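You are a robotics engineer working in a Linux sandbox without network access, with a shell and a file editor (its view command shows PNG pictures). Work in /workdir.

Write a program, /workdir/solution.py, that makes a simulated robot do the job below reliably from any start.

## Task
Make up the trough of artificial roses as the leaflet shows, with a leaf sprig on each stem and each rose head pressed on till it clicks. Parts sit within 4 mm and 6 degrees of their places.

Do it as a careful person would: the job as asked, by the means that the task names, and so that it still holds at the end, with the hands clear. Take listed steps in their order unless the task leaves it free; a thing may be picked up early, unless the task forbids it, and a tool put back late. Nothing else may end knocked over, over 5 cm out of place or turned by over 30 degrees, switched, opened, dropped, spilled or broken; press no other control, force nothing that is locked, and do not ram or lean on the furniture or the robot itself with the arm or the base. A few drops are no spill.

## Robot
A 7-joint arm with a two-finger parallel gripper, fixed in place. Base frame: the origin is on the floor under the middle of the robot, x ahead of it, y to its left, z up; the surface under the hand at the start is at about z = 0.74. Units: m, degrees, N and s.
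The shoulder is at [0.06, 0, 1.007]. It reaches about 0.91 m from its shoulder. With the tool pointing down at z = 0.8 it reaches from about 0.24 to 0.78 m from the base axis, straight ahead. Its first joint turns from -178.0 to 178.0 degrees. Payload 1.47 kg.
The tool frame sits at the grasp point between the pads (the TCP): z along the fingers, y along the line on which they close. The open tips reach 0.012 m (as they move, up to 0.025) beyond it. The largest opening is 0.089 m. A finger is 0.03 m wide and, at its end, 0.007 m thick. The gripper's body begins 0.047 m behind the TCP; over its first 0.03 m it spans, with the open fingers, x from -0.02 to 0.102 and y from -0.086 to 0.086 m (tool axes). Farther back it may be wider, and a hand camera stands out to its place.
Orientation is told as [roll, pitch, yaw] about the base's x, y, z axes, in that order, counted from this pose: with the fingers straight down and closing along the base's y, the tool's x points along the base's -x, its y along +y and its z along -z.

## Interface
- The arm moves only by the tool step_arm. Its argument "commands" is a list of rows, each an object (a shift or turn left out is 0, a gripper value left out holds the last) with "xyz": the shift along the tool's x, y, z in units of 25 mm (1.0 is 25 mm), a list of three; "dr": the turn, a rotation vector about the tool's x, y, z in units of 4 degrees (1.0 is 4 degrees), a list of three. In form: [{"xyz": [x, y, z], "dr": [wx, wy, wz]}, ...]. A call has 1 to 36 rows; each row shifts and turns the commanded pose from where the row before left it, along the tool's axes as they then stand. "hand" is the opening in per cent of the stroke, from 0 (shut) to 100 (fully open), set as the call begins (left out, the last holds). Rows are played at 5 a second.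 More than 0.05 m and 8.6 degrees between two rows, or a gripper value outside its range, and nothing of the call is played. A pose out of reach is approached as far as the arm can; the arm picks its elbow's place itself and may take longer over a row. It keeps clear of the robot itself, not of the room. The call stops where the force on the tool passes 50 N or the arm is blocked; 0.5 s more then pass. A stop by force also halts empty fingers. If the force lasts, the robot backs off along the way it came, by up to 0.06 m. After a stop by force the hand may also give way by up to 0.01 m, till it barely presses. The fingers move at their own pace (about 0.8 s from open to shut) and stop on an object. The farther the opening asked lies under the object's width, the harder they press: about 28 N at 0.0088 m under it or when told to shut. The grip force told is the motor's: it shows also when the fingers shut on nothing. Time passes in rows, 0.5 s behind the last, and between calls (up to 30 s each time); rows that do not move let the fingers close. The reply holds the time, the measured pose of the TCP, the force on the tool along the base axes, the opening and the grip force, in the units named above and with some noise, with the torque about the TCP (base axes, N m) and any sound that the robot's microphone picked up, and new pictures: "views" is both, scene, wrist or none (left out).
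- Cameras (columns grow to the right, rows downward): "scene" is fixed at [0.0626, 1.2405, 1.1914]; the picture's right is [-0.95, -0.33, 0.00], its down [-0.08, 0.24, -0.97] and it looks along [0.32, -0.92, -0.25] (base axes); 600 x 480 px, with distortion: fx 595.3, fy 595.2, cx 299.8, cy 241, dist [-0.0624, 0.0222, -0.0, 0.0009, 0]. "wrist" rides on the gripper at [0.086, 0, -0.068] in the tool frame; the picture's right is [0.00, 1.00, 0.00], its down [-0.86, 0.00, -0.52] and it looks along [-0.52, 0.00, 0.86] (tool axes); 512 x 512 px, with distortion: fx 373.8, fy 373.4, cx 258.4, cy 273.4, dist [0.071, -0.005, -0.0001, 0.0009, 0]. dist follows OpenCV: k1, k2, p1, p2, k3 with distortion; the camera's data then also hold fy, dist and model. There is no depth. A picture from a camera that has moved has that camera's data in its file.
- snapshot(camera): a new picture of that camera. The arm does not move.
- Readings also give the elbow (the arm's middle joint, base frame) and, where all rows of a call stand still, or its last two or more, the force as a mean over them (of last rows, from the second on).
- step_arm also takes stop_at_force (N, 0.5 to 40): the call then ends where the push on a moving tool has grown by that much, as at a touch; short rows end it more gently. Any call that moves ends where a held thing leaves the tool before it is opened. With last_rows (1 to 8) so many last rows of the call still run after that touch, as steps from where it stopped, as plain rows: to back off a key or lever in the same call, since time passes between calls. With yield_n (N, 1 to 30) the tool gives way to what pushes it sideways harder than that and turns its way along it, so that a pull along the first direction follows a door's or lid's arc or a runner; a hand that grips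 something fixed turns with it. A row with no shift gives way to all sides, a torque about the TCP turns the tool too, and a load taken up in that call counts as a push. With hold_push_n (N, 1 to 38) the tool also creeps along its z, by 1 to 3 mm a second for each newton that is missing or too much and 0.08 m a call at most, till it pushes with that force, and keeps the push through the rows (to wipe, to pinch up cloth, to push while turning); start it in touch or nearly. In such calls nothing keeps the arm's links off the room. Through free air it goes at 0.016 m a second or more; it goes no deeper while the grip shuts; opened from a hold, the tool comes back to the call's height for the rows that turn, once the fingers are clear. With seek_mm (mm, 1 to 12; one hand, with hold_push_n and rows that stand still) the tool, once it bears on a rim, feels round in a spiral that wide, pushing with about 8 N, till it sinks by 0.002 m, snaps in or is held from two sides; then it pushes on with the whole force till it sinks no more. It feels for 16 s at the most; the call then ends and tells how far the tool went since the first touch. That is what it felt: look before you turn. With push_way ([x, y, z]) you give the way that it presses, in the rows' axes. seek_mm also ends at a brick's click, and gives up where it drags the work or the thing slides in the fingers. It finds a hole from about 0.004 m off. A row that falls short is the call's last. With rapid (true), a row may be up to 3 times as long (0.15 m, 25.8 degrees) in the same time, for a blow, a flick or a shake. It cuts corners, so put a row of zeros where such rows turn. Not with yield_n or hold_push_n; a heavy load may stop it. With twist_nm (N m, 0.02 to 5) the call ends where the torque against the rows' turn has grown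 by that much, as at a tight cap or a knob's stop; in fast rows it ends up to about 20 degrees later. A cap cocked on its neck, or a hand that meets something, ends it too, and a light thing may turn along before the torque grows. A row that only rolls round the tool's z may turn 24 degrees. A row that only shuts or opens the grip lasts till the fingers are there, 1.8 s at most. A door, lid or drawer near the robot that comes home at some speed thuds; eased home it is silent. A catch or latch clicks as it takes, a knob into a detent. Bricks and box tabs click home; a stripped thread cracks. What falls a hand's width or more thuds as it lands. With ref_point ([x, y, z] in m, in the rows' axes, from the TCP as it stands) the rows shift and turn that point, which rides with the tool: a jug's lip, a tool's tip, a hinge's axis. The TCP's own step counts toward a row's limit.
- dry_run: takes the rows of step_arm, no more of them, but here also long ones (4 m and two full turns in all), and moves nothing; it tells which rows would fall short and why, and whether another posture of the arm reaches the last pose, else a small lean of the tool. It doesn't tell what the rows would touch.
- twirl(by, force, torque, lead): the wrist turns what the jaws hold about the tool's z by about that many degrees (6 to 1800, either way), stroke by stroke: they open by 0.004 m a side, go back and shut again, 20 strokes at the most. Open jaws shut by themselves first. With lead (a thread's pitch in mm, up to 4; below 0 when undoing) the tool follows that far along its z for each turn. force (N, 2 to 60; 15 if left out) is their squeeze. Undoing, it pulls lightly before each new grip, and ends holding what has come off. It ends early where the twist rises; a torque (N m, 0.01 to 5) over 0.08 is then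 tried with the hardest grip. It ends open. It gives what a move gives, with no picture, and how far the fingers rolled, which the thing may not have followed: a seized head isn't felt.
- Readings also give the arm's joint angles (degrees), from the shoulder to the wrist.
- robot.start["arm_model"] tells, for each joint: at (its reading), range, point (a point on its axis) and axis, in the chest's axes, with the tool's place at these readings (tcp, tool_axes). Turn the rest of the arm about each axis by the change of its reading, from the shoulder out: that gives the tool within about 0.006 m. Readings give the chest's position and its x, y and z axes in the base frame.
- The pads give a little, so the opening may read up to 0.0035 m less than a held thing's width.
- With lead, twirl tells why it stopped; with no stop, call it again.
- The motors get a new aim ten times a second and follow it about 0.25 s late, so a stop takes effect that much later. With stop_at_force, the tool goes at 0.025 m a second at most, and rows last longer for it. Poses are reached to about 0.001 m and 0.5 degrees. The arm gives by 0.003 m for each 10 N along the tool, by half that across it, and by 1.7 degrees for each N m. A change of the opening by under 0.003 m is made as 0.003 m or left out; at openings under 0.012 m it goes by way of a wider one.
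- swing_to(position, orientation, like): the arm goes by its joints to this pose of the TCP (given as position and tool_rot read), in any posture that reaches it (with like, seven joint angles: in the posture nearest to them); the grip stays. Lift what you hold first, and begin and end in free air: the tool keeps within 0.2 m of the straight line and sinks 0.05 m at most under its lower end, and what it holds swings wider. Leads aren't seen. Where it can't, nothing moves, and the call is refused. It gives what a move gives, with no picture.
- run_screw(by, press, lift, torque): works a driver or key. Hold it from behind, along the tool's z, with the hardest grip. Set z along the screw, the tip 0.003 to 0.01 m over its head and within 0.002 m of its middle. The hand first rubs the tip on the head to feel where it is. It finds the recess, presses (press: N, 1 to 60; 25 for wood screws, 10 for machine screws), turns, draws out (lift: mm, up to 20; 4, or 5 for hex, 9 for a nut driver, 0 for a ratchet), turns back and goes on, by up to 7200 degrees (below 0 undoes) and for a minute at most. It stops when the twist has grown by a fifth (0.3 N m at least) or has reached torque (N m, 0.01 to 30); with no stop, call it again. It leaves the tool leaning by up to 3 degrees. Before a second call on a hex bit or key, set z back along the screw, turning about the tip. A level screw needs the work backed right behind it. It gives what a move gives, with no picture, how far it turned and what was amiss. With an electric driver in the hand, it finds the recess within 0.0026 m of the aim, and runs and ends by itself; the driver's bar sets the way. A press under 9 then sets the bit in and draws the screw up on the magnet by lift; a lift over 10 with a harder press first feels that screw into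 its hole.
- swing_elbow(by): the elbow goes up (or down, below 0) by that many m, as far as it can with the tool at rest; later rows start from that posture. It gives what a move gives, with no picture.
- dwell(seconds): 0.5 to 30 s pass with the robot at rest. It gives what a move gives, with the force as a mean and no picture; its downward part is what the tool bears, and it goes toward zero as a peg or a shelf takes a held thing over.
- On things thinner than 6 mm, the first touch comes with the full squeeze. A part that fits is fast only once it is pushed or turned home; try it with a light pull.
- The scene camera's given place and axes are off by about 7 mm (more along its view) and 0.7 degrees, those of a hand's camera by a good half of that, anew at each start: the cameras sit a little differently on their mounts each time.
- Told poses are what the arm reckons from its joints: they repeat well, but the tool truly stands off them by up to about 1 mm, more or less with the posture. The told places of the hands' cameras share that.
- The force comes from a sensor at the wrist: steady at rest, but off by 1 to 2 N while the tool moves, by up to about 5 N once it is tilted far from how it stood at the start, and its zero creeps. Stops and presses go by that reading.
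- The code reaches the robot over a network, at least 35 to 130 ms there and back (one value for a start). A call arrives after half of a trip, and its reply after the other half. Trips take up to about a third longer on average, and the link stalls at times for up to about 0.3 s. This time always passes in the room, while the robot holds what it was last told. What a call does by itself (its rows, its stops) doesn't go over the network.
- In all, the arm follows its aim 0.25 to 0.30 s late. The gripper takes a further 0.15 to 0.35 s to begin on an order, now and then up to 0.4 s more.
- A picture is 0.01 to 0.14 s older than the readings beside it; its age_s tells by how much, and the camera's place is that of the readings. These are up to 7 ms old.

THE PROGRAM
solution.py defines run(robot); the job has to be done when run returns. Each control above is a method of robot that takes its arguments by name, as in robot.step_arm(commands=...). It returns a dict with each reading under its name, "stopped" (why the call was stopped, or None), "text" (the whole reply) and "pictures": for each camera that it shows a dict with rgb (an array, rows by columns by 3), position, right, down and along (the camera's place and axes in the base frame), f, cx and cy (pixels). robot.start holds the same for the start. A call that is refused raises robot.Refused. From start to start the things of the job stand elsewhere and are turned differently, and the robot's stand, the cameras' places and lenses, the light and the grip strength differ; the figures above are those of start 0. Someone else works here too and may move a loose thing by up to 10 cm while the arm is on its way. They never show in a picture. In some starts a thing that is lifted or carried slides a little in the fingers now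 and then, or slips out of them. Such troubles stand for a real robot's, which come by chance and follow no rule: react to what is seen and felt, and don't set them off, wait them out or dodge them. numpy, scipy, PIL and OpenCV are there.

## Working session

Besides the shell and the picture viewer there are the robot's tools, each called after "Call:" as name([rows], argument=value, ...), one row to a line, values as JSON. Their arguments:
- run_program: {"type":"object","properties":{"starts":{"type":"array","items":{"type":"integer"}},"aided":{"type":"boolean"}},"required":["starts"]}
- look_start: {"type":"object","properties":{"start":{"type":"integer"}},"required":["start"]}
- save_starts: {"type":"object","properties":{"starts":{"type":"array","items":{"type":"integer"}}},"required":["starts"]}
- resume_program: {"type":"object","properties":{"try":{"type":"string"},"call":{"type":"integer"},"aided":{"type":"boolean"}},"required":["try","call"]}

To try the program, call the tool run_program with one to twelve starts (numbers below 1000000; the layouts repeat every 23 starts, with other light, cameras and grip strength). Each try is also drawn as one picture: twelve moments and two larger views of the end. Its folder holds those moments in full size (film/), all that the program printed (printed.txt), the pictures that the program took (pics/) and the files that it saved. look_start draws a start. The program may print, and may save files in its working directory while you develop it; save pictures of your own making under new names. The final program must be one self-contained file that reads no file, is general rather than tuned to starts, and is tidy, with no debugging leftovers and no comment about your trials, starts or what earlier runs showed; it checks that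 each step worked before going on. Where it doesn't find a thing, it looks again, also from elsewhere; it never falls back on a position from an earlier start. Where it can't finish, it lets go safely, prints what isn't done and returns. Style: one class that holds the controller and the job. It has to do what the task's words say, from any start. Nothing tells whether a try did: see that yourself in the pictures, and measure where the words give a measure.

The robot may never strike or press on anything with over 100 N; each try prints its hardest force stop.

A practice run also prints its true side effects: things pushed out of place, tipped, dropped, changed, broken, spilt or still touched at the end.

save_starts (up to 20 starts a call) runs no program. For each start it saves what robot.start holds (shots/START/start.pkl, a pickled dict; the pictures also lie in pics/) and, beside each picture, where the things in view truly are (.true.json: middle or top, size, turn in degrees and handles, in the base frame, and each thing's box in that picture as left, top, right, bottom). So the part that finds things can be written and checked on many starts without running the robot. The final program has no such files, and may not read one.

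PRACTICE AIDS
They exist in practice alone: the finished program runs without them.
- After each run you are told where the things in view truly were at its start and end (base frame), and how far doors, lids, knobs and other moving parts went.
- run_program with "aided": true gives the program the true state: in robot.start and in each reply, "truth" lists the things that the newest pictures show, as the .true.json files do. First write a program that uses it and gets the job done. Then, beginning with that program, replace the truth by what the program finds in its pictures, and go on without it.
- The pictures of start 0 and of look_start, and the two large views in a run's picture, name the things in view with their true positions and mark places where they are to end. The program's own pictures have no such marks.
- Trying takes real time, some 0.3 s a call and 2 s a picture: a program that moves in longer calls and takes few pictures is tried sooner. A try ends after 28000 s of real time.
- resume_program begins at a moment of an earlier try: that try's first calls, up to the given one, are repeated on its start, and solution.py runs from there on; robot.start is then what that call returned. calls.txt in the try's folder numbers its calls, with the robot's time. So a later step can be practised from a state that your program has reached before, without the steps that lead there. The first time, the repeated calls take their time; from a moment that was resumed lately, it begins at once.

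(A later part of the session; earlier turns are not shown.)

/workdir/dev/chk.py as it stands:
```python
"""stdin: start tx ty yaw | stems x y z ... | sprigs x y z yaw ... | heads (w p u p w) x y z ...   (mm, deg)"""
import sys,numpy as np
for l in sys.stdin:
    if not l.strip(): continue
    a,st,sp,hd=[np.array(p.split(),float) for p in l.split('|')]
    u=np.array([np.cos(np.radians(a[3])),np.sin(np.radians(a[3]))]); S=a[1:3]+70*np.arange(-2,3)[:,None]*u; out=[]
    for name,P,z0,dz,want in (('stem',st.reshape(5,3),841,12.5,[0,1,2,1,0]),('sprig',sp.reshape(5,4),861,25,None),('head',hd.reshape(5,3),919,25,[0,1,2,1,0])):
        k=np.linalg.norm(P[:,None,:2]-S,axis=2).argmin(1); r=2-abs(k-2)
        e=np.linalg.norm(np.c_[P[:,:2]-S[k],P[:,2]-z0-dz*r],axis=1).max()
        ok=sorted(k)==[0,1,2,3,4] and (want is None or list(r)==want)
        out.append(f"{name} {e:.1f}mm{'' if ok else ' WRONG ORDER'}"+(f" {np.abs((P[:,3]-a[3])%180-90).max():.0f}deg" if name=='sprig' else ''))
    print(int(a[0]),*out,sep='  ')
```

Call:
run_program(starts=[111,112,113,114,115,116,117,118])

```text
start 111: the program ran to its end; ended at 1042 s after 877 calls; force stops 0; side effects: none; picture: runs/035_start111/film.png
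truly, at the start (base frame, m): white flower trough middle [0.542, 0.063, 0.777], turned -90.0 degrees; short stem middle [0.465, 0.283, 0.814], turned -94.0 degrees; leaf sprig middle [0.444, -0.055, 0.75], turned 129.0 degrees; medium stem middle [0.525, 0.279, 0.826], turned -94.0 degrees; leaf sprig middle [0.39, -0.255, 0.75], turned 115.0 degrees; long stem middle [0.646, 0.272, 0.839], turned -94.0 degrees; leaf sprig middle [0.452, 0.064, 0.75], turned 90.0 degrees; medium stem middle [0.585, 0.276, 0.826], turned -94.0 degrees; leaf sprig middle [0.508, -0.268, 0.75], turned -15.0 degrees; short stem middle [0.404, 0.288, 0.813], turned -94.0 degrees; leaf sprig middle [0.344, -0.124, 0.75], turned 18.0 degrees; white rose head middle [0.639, 0.168, 0.762], turned 123.0 degrees; pink rose head middle [0.329, 0.4, 0.762], turned 55.0 degrees; purple rose head middle [0.418, 0.155, 0.762], turned -125.0 degrees; pink rose head middle [0.727, 0.35, 0.762], turned -129.0 degrees; white rose head middle [0.44, 0.384, 0.776], turned 164.0 degrees
truly, at the end (base frame, m): white flower trough middle [0.542, 0.063, 0.777], turned -90.0 degrees; short stem middle [0.542, -0.078, 0.841], turned -140.0 degrees; leaf sprig middle [0.541, 0.063, 0.911], turned 179.0 degrees; medium stem middle [0.542, -0.007, 0.854], turned -124.0 degrees; leaf sprig middle [0.54, 0.203, 0.861], turned 180.0 degrees; long stem middle [0.542, 0.062, 0.866], turned -116.0 degrees; leaf sprig middle [0.541, 0.132, 0.886], turned -2.0 degrees; medium stem middle [0.541, 0.132, 0.854], turned -109.0 degrees; leaf sprig middle [0.542, -0.007, 0.886], turned -1.0 degrees; short stem middle [0.541, 0.203, 0.841], turned -108.0 degrees; leaf sprig middle [0.542, -0.077, 0.861], turned -2.0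 degrees; white rose head middle [0.542, -0.078, 0.919], turned 91.0 degrees; pink rose head middle [0.542, -0.007, 0.944], turned -5.0 degrees; purple rose head middle [0.542, 0.062, 0.969], turned -140.0 degrees; pink rose head middle [0.541, 0.132, 0.944], turned -143.0 degrees; white rose head middle [0.541, 0.202, 0.919], turned 127.0 degrees
setback: the leaf sprig has moved away from the fingers
the trough is made up

start 112: the program ran to its end; ended at 938 s after 815 calls; force stops 0; side effects: none; picture: runs/035_start112/film.png
truly, at the start (base frame, m): white flower trough middle [0.587, 0.137, 0.777], turned -93.0 degrees; short stem middle [0.489, 0.393, 0.814], turned -91.0 degrees; leaf sprig middle [0.464, 0.112, 0.75], turned 129.0 degrees; medium stem middle [0.549, 0.391, 0.826], turned -91.0 degrees; leaf sprig middle [0.547, -0.147, 0.75], turned 161.0 degrees; long stem middle [0.67, 0.389, 0.839], turned -91.0 degrees; leaf sprig middle [0.42, 0.014, 0.75], turned 132.0 degrees; medium stem middle [0.609, 0.391, 0.826], turned -91.0 degrees; leaf sprig middle [0.708, 0.197, 0.75], turned -153.0 degrees; short stem middle [0.427, 0.395, 0.813], turned -91.0 degrees; leaf sprig middle [0.797, -0.102, 0.75], turned 92.0 degrees; white rose head middle [0.487, 0.232, 0.762], turned 39.0 degrees; pink rose head middle [0.385, 0.474, 0.762], turned -139.0 degrees; purple rose head middle [0.413, 0.21, 0.762], turned -146.0 degrees; pink rose head middle [0.691, 0.315, 0.762], turned 14.0 degrees; white rose head middle [0.432, 0.315, 0.762], turned 119.0 degrees
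truly, at the end (base frame, m): white flower trough middle [0.587, 0.137, 0.777], turned -93.0 degrees; short stem middle [0.594, 0.276, 0.841], turned -109.0 degrees; leaf sprig middle [0.583, 0.067, 0.886], turned 177.0 degrees; medium stem middle [0.59, 0.207, 0.854], turned -108.0 degrees; leaf sprig middle [0.589, 0.207, 0.886], turned 178.0 degrees; long stem middle [0.587, 0.137, 0.866], turned -108.0 degrees; leaf sprig middle [0.579, -0.004, 0.861], turned 178.0 degrees; medium stem middle [0.583, 0.067, 0.854], turned -141.0 degrees; leaf sprig middle [0.593, 0.276, 0.861], turned 177.0 degrees; short stem middle [0.58, -0.003, 0.841], turned -139.0 degrees; leaf sprig middle [0.586, 0.136, 0.911], turned 177.0 degrees; white rose head middle [0.594, 0.276, 0.919], turned 36.0 degrees; pink rose head middle [0.583, 0.067, 0.944], turned 175.0 degrees; purple rose head middle [0.587, 0.136, 0.969], turned -163.0 degrees; pink rose head middle [0.59, 0.206, 0.944], turned 12.0 degrees; white rose head middle [0.579, -0.004, 0.919], turned 72.0 degrees
the trough is made up

start 113: the program ran to its end; ended at 882 s after 751 calls; force stops 0; side effects: none; picture: runs/035_start113/film.png
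truly, at the start (base frame, m): white flower trough middle [0.379, 0.421, 0.777], turned -40.0 degrees; short stem middle [0.156, 0.487, 0.814], turned -45.0 degrees; leaf sprig middle [0.294, 0.239, 0.75], turned 110.0 degrees; medium stem middle [0.199, 0.529, 0.826], turned -45.0 degrees; leaf sprig middle [0.222, 0.341, 0.75], turned 63.0 degrees; long stem middle [0.284, 0.614, 0.839], turned -45.0 degrees; leaf sprig middle [0.369, 0.092, 0.751], turned -86.0 degrees; medium stem middle [0.241, 0.572, 0.826], turned -45.0 degrees; leaf sprig middle [0.503, 0.07, 0.75], turned -126.0 degrees; short stem middle [0.112, 0.444, 0.813], turned -45.0 degrees; leaf sprig middle [0.631, 0.311, 0.75], turned -73.0 degrees; white rose head middle [0.317, 0.346, 0.762], turned -135.0 degrees; pink rose head middle [0.082, 0.539, 0.776], turned -176.0 degrees; purple rose head middle [0.255, 0.696, 0.776], turned 167.0 degrees; pink rose head middle [0.174, 0.616, 0.776], turned 167.0 degrees; white rose head middle [0.181, 0.426, 0.762], turned 78.0 degrees
truly, at the end (base frame, m): white flower trough middle [0.379, 0.421, 0.777], turned -40.0 degrees; short stem middle [0.272, 0.511, 0.841], turned -55.0 degrees; leaf sprig middle [0.326, 0.465, 0.886], turned 49.0 degrees; medium stem middle [0.326, 0.466, 0.854], turned -56.0 degrees; leaf sprig middle [0.272, 0.51, 0.861], turned 50.0 degrees; long stem middle [0.379, 0.421, 0.866], turned -55.0 degrees; leaf sprig middle [0.379, 0.421, 0.911], turned -129.0 degrees; medium stem middle [0.433, 0.376, 0.854], turned -57.0 degrees; leaf sprig middle [0.486, 0.33, 0.861], turned -130.0 degrees; short stem middle [0.486, 0.33, 0.841], turned -85.0 degrees; leaf sprig middle [0.433, 0.376, 0.886], turned -129.0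 degrees; white rose head middle [0.486, 0.33, 0.919], turned 155.0 degrees; pink rose head middle [0.326, 0.466, 0.944], turned 159.0 degrees; purple rose head middle [0.379, 0.421, 0.969], turned 142.0 degrees; pink rose head middle [0.433, 0.376, 0.944], turned 126.0 degrees; white rose head middle [0.272, 0.511, 0.919], turned 84.0 degrees
the trough is made up

start 114: the program ran to its end; ended at 879 s after 748 calls; force stops 0; side effects: none; picture: runs/035_start114/film.png
truly, at the start (base frame, m): white flower trough middle [0.416, 0.437, 0.777], turned -45.0 degrees; short stem middle [0.199, 0.533, 0.814], turned -43.0 degrees; leaf sprig middle [0.587, 0.194, 0.754], turned -28.0 degrees; medium stem middle [0.24, 0.577, 0.826], turned -43.0 degrees; leaf sprig middle [0.442, 0.267, 0.75], turned 88.0 degrees; long stem middle [0.323, 0.665, 0.839], turned -43.0 degrees; leaf sprig middle [0.354, 0.312, 0.75], turned 82.0 degrees; medium stem middle [0.281, 0.621, 0.826], turned -43.0 degrees; leaf sprig middle [0.532, 0.081, 0.75], turned 55.0 degrees; short stem middle [0.156, 0.489, 0.813], turned -43.0 degrees; leaf sprig middle [0.479, 0.52, 0.75], turned -5.0 degrees; white rose head middle [0.319, 0.762, 0.762], turned 174.0 degrees; pink rose head middle [0.162, 0.405, 0.762], turned 151.0 degrees; purple rose head middle [0.17, 0.61, 0.776], turned -162.0 degrees; pink rose head middle [0.385, 0.6, 0.762], turned -76.0 degrees; white rose head middle [0.291, 0.418, 0.762], turned -72.0 degrees
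truly, at the end (base frame, m): white flower trough middle [0.416, 0.437, 0.777], turned -45.0 degrees; short stem middle [0.515, 0.338, 0.841], turned -88.0 degrees; leaf sprig middle [0.466, 0.387, 0.886], turned 47.0 degrees; medium stem middle [0.465, 0.388, 0.854], turned -72.0 degrees; leaf sprig middle [0.367, 0.486, 0.886], turned -136.0 degrees; long stem middle [0.416, 0.437, 0.866], turned -60.0 degrees; leaf sprig middle [0.515, 0.337, 0.861], turned 46.0 degrees; medium stem middle [0.367, 0.486, 0.854], turned -58.0 degrees; leaf sprig middle [0.316, 0.536, 0.861], turned 46.0 degrees; short stem middle [0.317, 0.536, 0.841], turned -58.0 degrees; leaf sprig middle [0.416, 0.437, 0.911], turned 45.0 degrees; white rose head middle [0.317, 0.536, 0.919], turned 160.0 degrees; pink rose head middle [0.466, 0.387, 0.944], turned 120.0 degrees; purple rose head middle [0.417, 0.437, 0.969], turned 166.0 degrees; pink rose head middle [0.367, 0.486, 0.944], turned -86.0 degrees; white rose head middle [0.515, 0.338, 0.919], turned -132.0 degrees
the trough is made up

start 115: the program ran to its end; ended at 1052 s after 889 calls; force stops 0; side effects: none; picture: runs/035_start115/film.png
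truly, at the start (base frame, m): white flower trough middle [0.558, 0.047, 0.777], turned -88.0 degrees; short stem middle [0.479, 0.288, 0.814], turned -87.0 degrees; leaf sprig middle [0.473, -0.054, 0.75], turned -87.0 degrees; medium stem middle [0.539, 0.291, 0.826], turned -87.0 degrees; leaf sprig middle [0.383, -0.044, 0.75], turned -45.0 degrees; long stem middle [0.66, 0.298, 0.839], turned -87.0 degrees; leaf sprig middle [0.361, -0.127, 0.75], turned 16.0 degrees; medium stem middle [0.599, 0.295, 0.826], turned -87.0 degrees; leaf sprig middle [0.395, -0.253, 0.75], turned -142.0 degrees; short stem middle [0.418, 0.285, 0.813], turned -87.0 degrees; leaf sprig middle [0.662, 0.028, 0.75], turned 151.0 degrees; white rose head middle [0.379, 0.088, 0.762], turned 45.0 degrees; pink rose head middle [0.344, 0.17, 0.762], turned -109.0 degrees; purple rose head middle [0.699, 0.395, 0.762], turned -5.0 degrees; pink rose head middle [0.473, 0.166, 0.762], turned -176.0 degrees; white rose head middle [0.335, 0.394, 0.762], turned 80.0 degrees
truly, at the end (base frame, m): white flower trough middle [0.558, 0.047, 0.777], turned -88.0 degrees; short stem middle [0.562, -0.093, 0.841], turned -129.0 degrees; leaf sprig middle [0.558, 0.048, 0.911], turned 4.0 degrees; medium stem middle [0.56, -0.023, 0.854], turned -114.0 degrees; leaf sprig middle [0.554, 0.187, 0.861], turned 1.0 degrees; long stem middle [0.558, 0.047, 0.866], turned -99.0 degrees; leaf sprig middle [0.562, -0.092, 0.861], turned 1.0 degrees; medium stem middle [0.556, 0.117, 0.854], turned -99.0 degrees; leaf sprig middle [0.56, -0.023, 0.886], turned 0.0 degrees; short stem middle [0.554, 0.187, 0.841], turned -101.0 degrees; leaf sprig middle [0.556, 0.117, 0.886], turned -178.0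 degrees; white rose head middle [0.554, 0.187, 0.919], turned 47.0 degrees; pink rose head middle [0.56, -0.023, 0.944], turned -137.0 degrees; purple rose head middle [0.558, 0.047, 0.969], turned -33.0 degrees; pink rose head middle [0.556, 0.117, 0.944], turned 109.0 degrees; white rose head middle [0.562, -0.093, 0.919], turned 6.0 degrees
the trough is made up

start 116: the program ran to its end; ended at 1097 s after 911 calls; force stops 0; side effects: none; picture: runs/035_start116/film.png
truly, at the start (base frame, m): white flower trough middle [0.356, 0.382, 0.777], turned -152.0 degrees; short stem middle [0.085, 0.558, 0.814], turned -45.0 degrees; leaf sprig middle [0.402, 0.15, 0.754], turned 144.0 degrees; medium stem middle [0.128, 0.6, 0.826], turned -45.0 degrees; leaf sprig middle [0.414, 0.229, 0.764], turned -45.0 degrees; long stem middle [0.214, 0.685, 0.839], turned -45.0 degrees; leaf sprig middle [0.479, 0.24, 0.756], turned -36.0 degrees; medium stem middle [0.171, 0.643, 0.826], turned -45.0 degrees; leaf sprig middle [0.359, 0.105, 0.75], turned -47.0 degrees; short stem middle [0.041, 0.515, 0.813], turned -45.0 degrees; leaf sprig middle [0.515, 0.33, 0.764], turned 161.0 degrees; white rose head middle [-0.059, 0.514, 0.762], turned -66.0 degrees; pink rose head middle [0.161, 0.487, 0.762], turned -85.0 degrees; purple rose head middle [0.1, 0.402, 0.762], turned -136.0 degrees; pink rose head middle [0.229, 0.788, 0.762], turned -71.0 degrees; white rose head middle [0.258, 0.644, 0.762], turned -141.0 degrees
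truly, at the end (base frame, m): white flower trough middle [0.356, 0.382, 0.777], turned -152.0 degrees; short stem middle [0.232, 0.316, 0.841], turned -76.0 degrees; leaf sprig middle [0.479, 0.448, 0.861], turned 118.0 degrees; medium stem middle [0.294, 0.349, 0.854], turned -76.0 degrees; leaf sprig middle [0.355, 0.382, 0.911], turned -60.0 degrees; long stem middle [0.356, 0.382, 0.866], turned -62.0 degrees; leaf sprig middle [0.417, 0.415, 0.886], turned -62.0 degrees; medium stem middle [0.418, 0.415, 0.854], turned -77.0 degrees; leaf sprig middle [0.232, 0.316, 0.861], turned -61.0 degrees; short stem middle [0.479, 0.448, 0.841], turned -93.0 degrees; leaf sprig middle [0.294, 0.349, 0.886], turned 118.0 degrees; white rose head middle [0.232, 0.316, 0.919], turned -112.0 degrees; pink rose head middle [0.418, 0.415, 0.944], turned -117.0 degrees; purple rose head middle [0.356, 0.382, 0.969], turned -168.0 degrees; pink rose head middle [0.294, 0.349, 0.944], turned 68.0 degrees; white rose head middle [0.48, 0.448, 0.919], turned -172.0 degrees
the trough is made up

start 117: the program ran to its end; ended at 1225 s after 870 calls; force stops 0; side effects: none; picture: runs/035_start117/film.png
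truly, at the start (base frame, m): white flower trough middle [0.546, 0.351, 0.777], turned -57.0 degrees; short stem middle [0.298, 0.416, 0.814], turned -45.0 degrees; leaf sprig middle [0.43, 0.191, 0.75], turned -44.0 degrees; medium stem middle [0.34, 0.459, 0.826], turned -45.0 degrees; leaf sprig middle [0.61, 0.07, 0.764], turned -51.0 degrees; long stem middle [0.426, 0.544, 0.839], turned -45.0 degrees; leaf sprig middle [0.699, 0.077, 0.752], turned -86.0 degrees; medium stem middle [0.383, 0.501, 0.826], turned -45.0 degrees; leaf sprig middle [0.541, 0.078, 0.754], turned -55.0 degrees; short stem middle [0.253, 0.373, 0.813], turned -45.0 degrees; leaf sprig middle [0.572, -0.026, 0.75], turned -108.0 degrees; white rose head middle [0.313, 0.337, 0.762], turned -11.0 degrees; pink rose head middle [0.171, 0.411, 0.776], turned -3.0 degrees; purple rose head middle [0.212, 0.454, 0.776], turned 37.0 degrees; pink rose head middle [0.387, 0.654, 0.762], turned 156.0 degrees; white rose head middle [0.44, 0.663, 0.762], turned 41.0 degrees
truly, at the end (base frame, m): white flower trough middle [0.546, 0.351, 0.777], turned -57.0 degrees; short stem middle [0.471, 0.468, 0.841], turned -57.0 degrees; leaf sprig middle [0.471, 0.468, 0.861], turned 33.0 degrees; medium stem middle [0.508, 0.41, 0.854], turned -57.0 degrees; leaf sprig middle [0.584, 0.292, 0.886], turned -147.0 degrees; long stem middle [0.546, 0.351, 0.866], turned -72.0 degrees; leaf sprig middle [0.546, 0.35, 0.911], turned 34.0 degrees; medium stem middle [0.584, 0.292, 0.854], turned -72.0 degrees; leaf sprig middle [0.509, 0.409, 0.886], turned 32.0 degrees; short stem middle [0.622, 0.233, 0.841], turned -85.0 degrees; leaf sprig middle [0.621, 0.233, 0.861], turned -147.0 degrees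; white rose head middle [0.471, 0.468, 0.919], turned -9.0 degrees; pink rose head middle [0.509, 0.41, 0.944], turned -30.0 degrees; purple rose head middle [0.546, 0.351, 0.969], turned -4.0 degrees; pink rose head middle [0.584, 0.292, 0.944], turned -143.0 degrees; white rose head middle [0.622, 0.233, 0.919], turned 0.0 degrees
the trough is made up

start 118: the program ran to its end; ended at 806 s after 737 calls; force stops 0; side effects: none; picture: runs/035_start118/film.png
truly, at the start (base frame, m): white flower trough middle [0.5, 0.182, 0.777], turned 150.0 degrees; short stem middle [0.372, 0.35, 0.814], turned -44.0 degrees; leaf sprig middle [0.625, 0.001, 0.754], turned 27.0 degrees; medium stem middle [0.414, 0.393, 0.826], turned -44.0 degrees; leaf sprig middle [0.821, 0.008, 0.75], turned -2.0 degrees; long stem middle [0.497, 0.48, 0.839], turned -44.0 degrees; leaf sprig middle [0.751, 0.145, 0.763], turned 124.0 degrees; medium stem middle [0.455, 0.437, 0.826], turned -44.0 degrees; leaf sprig middle [0.728, 0.287, 0.75], turned 145.0 degrees; short stem middle [0.329, 0.306, 0.813], turned -44.0 degrees; leaf sprig middle [0.643, 0.22, 0.75], turned 136.0 degrees; white rose head middle [0.574, 0.283, 0.762], turned 106.0 degrees; pink rose head middle [0.202, 0.346, 0.762], turned 175.0 degrees; purple rose head middle [0.414, 0.501, 0.776], turned 62.0 degrees; pink rose head middle [0.621, 0.383, 0.762], turned -11.0 degrees; white rose head middle [0.493, 0.585, 0.762], turned -3.0 degrees
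truly, at the end (base frame, m): white flower trough middle [0.5, 0.182, 0.777], turned 150.0 degrees; short stem middle [0.621, 0.111, 0.841], turned -73.0 degrees; leaf sprig middle [0.56, 0.146, 0.886], turned 61.0 degrees; medium stem middle [0.561, 0.146, 0.854], turned -73.0 degrees; leaf sprig middle [0.501, 0.182, 0.911], turned 60.0 degrees; long stem middle [0.5, 0.181, 0.866], turned -62.0 degrees; leaf sprig middle [0.38, 0.252, 0.861], turned -120.0 degrees; medium stem middle [0.44, 0.217, 0.854], turned -59.0 degrees; leaf sprig middle [0.44, 0.216, 0.886], turned -120.0 degrees; short stem middle [0.379, 0.252, 0.841], turned -59.0 degrees; leaf sprig middle [0.62, 0.111, 0.861], turned 60.0 degrees; white rose head middle [0.621, 0.111, 0.919], turned 91.0 degrees; pink rose head middle [0.561, 0.146, 0.944], turned 130.0 degrees; purple rose head middle [0.501, 0.181, 0.969], turned 31.0 degrees; pink rose head middle [0.44, 0.217, 0.944], turned -11.0 degrees; white rose head middle [0.38, 0.252, 0.919], turned -18.0 degrees
the trough is made up
```

```bash
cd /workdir
cmp solution.py dev/rose_v8.py && echo same
python3 dev/chk.py <<'E'
111 542 63 -90|542 -78 841 542 -7 854 542 62 866 541 132 854 541 203 841|541 63 911 179 540 203 861 180 541 132 886 -2 542 -7 886 -1 542 -77 861 -2|542 -78 919 542 -7 944 542 62 969 541 132 944 541 202 919
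112 587 137 -93|594 276 841 590 207 854 587 137 866 583 67 854 580 -3 841|583 67 886 177 589 207 886 178 579 -4 861 178 593 276 861 177 586 136 911 177|594 276 919 583 67 944 587 136 969 590 206 944 579 -4 919
113 379 421 -40|272 511 841 326 466 854 379 421 866 433 376 854 486 330 841|326 465 886 49 272 510 861 50 379 421 911 -129 486 330 861 -130 433 376 886 -129|486 330 919 326 466 944 379 421 969 433 376 944 272 511 919
114 416 437 -45|515 338 841 465 388 854 416 437 866 367 486 854 317 536 841|466 387 886 47 367 486 886 -136 515 337 861 46 316 536 861 46 416 437 911 45|317 536 919 466 387 944 417 437 969 367 486 944 515 338 919
115 558 47 -88|562 -93 841 560 -23 854 558 47 866 556 117 854 554 187 841|558 48 911 4 554 187 861 1 562 -92 861 1 560 -23 886 0 556 117 886 -178|554 187 919 560 -23 944 558 47 969 556 117 944 562 -93 919
116 356 382 -152|232 316 841 294 349 854 356 382 866 418 415 854 479 448 841|479 448 861 118 355 382 911 -60 417 415 886 -62 232 316 861 -61 294 349 886 118|232 316 919 418 415 944 356 382 969 294 349 944 480 448 919
117 546 351 -57|471 468 841 508 410 854 546 351 866 584 292 854 622 233 841|471 468 861 33 584 292 886 -147 546 350 911 34 509 409 886 32 621 233 861 -147|471 468 919 509 410 944 546 351 969 584 292 944 622 233 919
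118 500 182 150|621 111 841 561 146 854 500 181 866 440 217 854 379 252 841|560 146 886 61 501 182 911 60 380 252 861 -120 440 216 886 -120 620 111 861 60|621 111 919 561 146 944 501 181 969 440 217 944 380 252 919
E
for s in 111 112 113 114 115 116 117 118; do echo "$s: $(cat runs/035_start$s/printed.txt | tr '\n' ';')"; done
for d in runs/034_start*; do echo "$d: $(cat $d/printed.txt | tr '\n' ';')"; done
```

```text
same
111  stem 1.5mm  sprig 2.0mm 2deg  head 1.4mm
112  stem 0.9mm  sprig 1.7mm 1deg  head 1.4mm
113  stem 1.0mm  sprig 1.2mm 1deg  head 1.0mm
114  stem 0.9mm  sprig 1.0mm 2deg  head 1.0mm
115  stem 0.9mm  sprig 1.3mm 2deg  head 0.9mm
116  stem 0.7mm  sprig 1.0mm 2deg  head 0.5mm
117  stem 1.3mm  sprig 1.4mm 1deg  head 1.3mm
118  stem 1.2mm  sprig 1.6mm 1deg  head 1.4mm
111: setback: the leaf sprig has moved away from the fingers;the trough is made up;
112: the trough is made up;
113: the trough is made up;
114: the trough is made up;
115: the trough is made up;
116: the trough is made up;
117: the trough is made up;
118: the trough is made up;
runs/034_start104: the trough is made up;
runs/034_start105: the trough is made up;
runs/034_start106: the trough is made up;
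runs/034_start107: the trough is made up;
runs/034_start108: the trough is made up;
runs/034_start109: the trough is made up;
runs/034_start110: the trough is made up;
runs/034_start121: setback: the stem is no longer where it was;the trough is made up;
```

View /workdir/runs/035_start116/film.png

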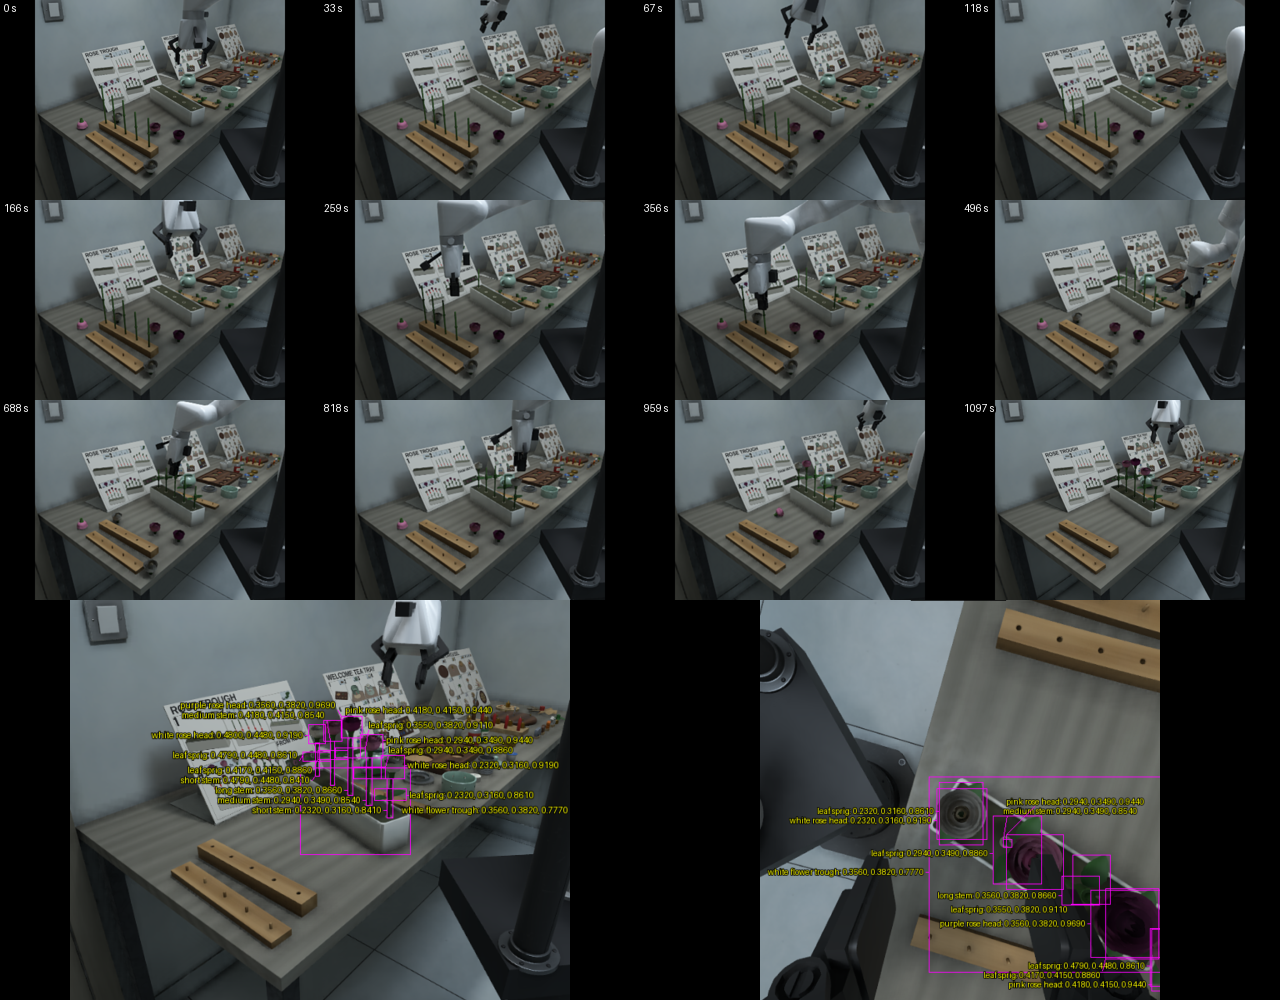

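```bash
cd /workdir; python3 -m py_compile solution.py && echo compiles
grep -nE '^(import|from|class|def) ' solution.py
echo ---; grep -nEi 'open\(|np\.load|pickle|imwrite|imread|\.save\(|truth|debug|TODO|flags|start [0-9]|run 0|trial|sleep' solution.py
echo ---; grep -n 'print(' solution.py
echo ---; awk 'length>120' solution.py | wc -l; sed -n 1,30p solution.py; tail -50 solution.py
```

```text
compiles
2:from collections import Counter
3:from itertools import product
4:from types import SimpleNamespace as Bag
6:import cv2
7:import numpy as np
8:from scipy import ndimage, optimize, spatial
9:from scipy.sparse import csgraph
10:from scipy.spatial.transform import Rotation
53:def unit(v):
58:def level(degrees):
64:def bearing(v):
68:def wrap(degrees, period=360.0):
72:def angle(a, b):
76:def turn(axis, degrees):
80:def axes(z, x=None):
88:def pose(rot=np.eye(3), at=(0.0, 0.0, 0.0)):
94:def shifted(frame, by):
98:def drawn_back(tool, by=STANDOFF):
102:def nudged(frame, twist):
107:def inverse(frame):
111:def apply(frame, points):
115:def apply_all(frames, point):
119:def gap(a, b):
125:def between(a, b, count):
132:def spun(frame, step=15):
137:def lathe(*profile):
143:def new_part(kind, variant, frame, floor=TABLE, borne=0.0):
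174:def moved(part, frame, **changes):
178:def middle(part):
182:class RoseTrough:
1816:def run(robot):
---
---
1737:        print(f"setback: {trouble}")
1809:                print("the trough is made up")
1813:                print(f"not done: the {LEAFLET[kind][socket]} {kind} at socket {socket + 1}")
---
0
"""Makes up the trough of artificial roses: stems, then leaf sprigs, then rose heads."""
from collections import Counter
from itertools import product
from types import SimpleNamespace as Bag

import cv2
import numpy as np
from scipy import ndimage, optimize, spatial
from scipy.sparse import csgraph
from scipy.spatial.transform import Rotation

UP = np.array([0.0, 0.0, 1.0])
TOOL_DOWN = np.diag([-1.0, 1.0, -1.0])
TABLE = 0.74
UNSEEN_TOP = 1.02
STROKE = 0.089
FOAM = 0.811
RIM = 0.814
TROUGH_HALF = np.array([0.1675, 0.04])
PITCH = 0.07
RING = 0.008
LEAFLET = {"stem": ("short", "medium", "long", "medium", "short"), "sprig": ("leaf",) * 5,
           "head": ("white", "pink", "purple", "pink", "white")}
NEXT = {"stem": "sprig", "sprig": "head", "head": None}
STEM_LENGTHS = {"short": 0.135, "medium": 0.16, "long": 0.185}
COLLAR = 0.058
SOCKET_FLOOR = 0.774
STAND_FLOOR, STAND_TOP = 0.746, 0.768
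LYING = 64
WIDTHS = {"stem": 0.0059, "sprig": 0.014, "head": 0.041}
            self.fetch(kind, socket)

    def put_away(self):
        """Lowers the held part till it bears on something, and lets go."""
        drop = apply(self.tool, self.balls_of(self.held)[:, :3])[:, 2].min() - TABLE
        self.play(between(self.aim, shifted(self.aim, -UP * drop), int(abs(drop) / 0.005) + 1), stop_at_force=3)
        self.let_go()
        self.stale = True

    def fill(self, kind, socket):
        """Gets a part of this kind to sit at that socket; gives up, hand empty, when setbacks pile up or recur."""
        self.setbacks, self.detours = [], 0
        for _ in range(50):
            if self.done(kind, socket) or len(self.setbacks) + self.detours > 8 or 3 in Counter(self.setbacks).values():
                break
            self.attempt(self.advance, kind, socket)
        for step in (self.set_down, self.put_away):
            if self.held:
                self.attempt(step)

    def finish(self):
        """Looks the work over and straightens the roses that lean; ends with the hand clear."""
        for last in (False, False, True):
            reviewed = self.attempt(self.review)
            heads = [part for part in self.placed if part.kind == "head" and part.socket in self.fastened]
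            leaning = [head.socket for head in heads if self.lean_of(head) > MOST_LEAN]
            if last or (reviewed and not leaning):
                return
            for socket in leaning:
                self.attempt(self.straighten, socket)

    def run(self):
        steps = [(kind, socket) for kind in LEAFLET for socket in (0, 4, 1, 3, 2)]
        self.attempt(self.line, shifted(self.aim, UP * max(0.0, 1.12 - self.aim[2, 3])))
        for _ in range(2):
            for kind, socket in steps:
                if kind == "stem" or self.part_at("stem" if kind == "sprig" else "sprig", socket):
                    self.fill(kind, socket)
            if self.trough is not None:
                self.finish()
            if all(self.done(*step) for step in steps):
                print("the trough is made up")
                return
        for kind, socket in steps:
            if not self.done(kind, socket):
                print(f"not done: the {LEAFLET[kind][socket]} {kind} at socket {socket + 1}")


def run(robot):
    RoseTrough(robot).run()
```

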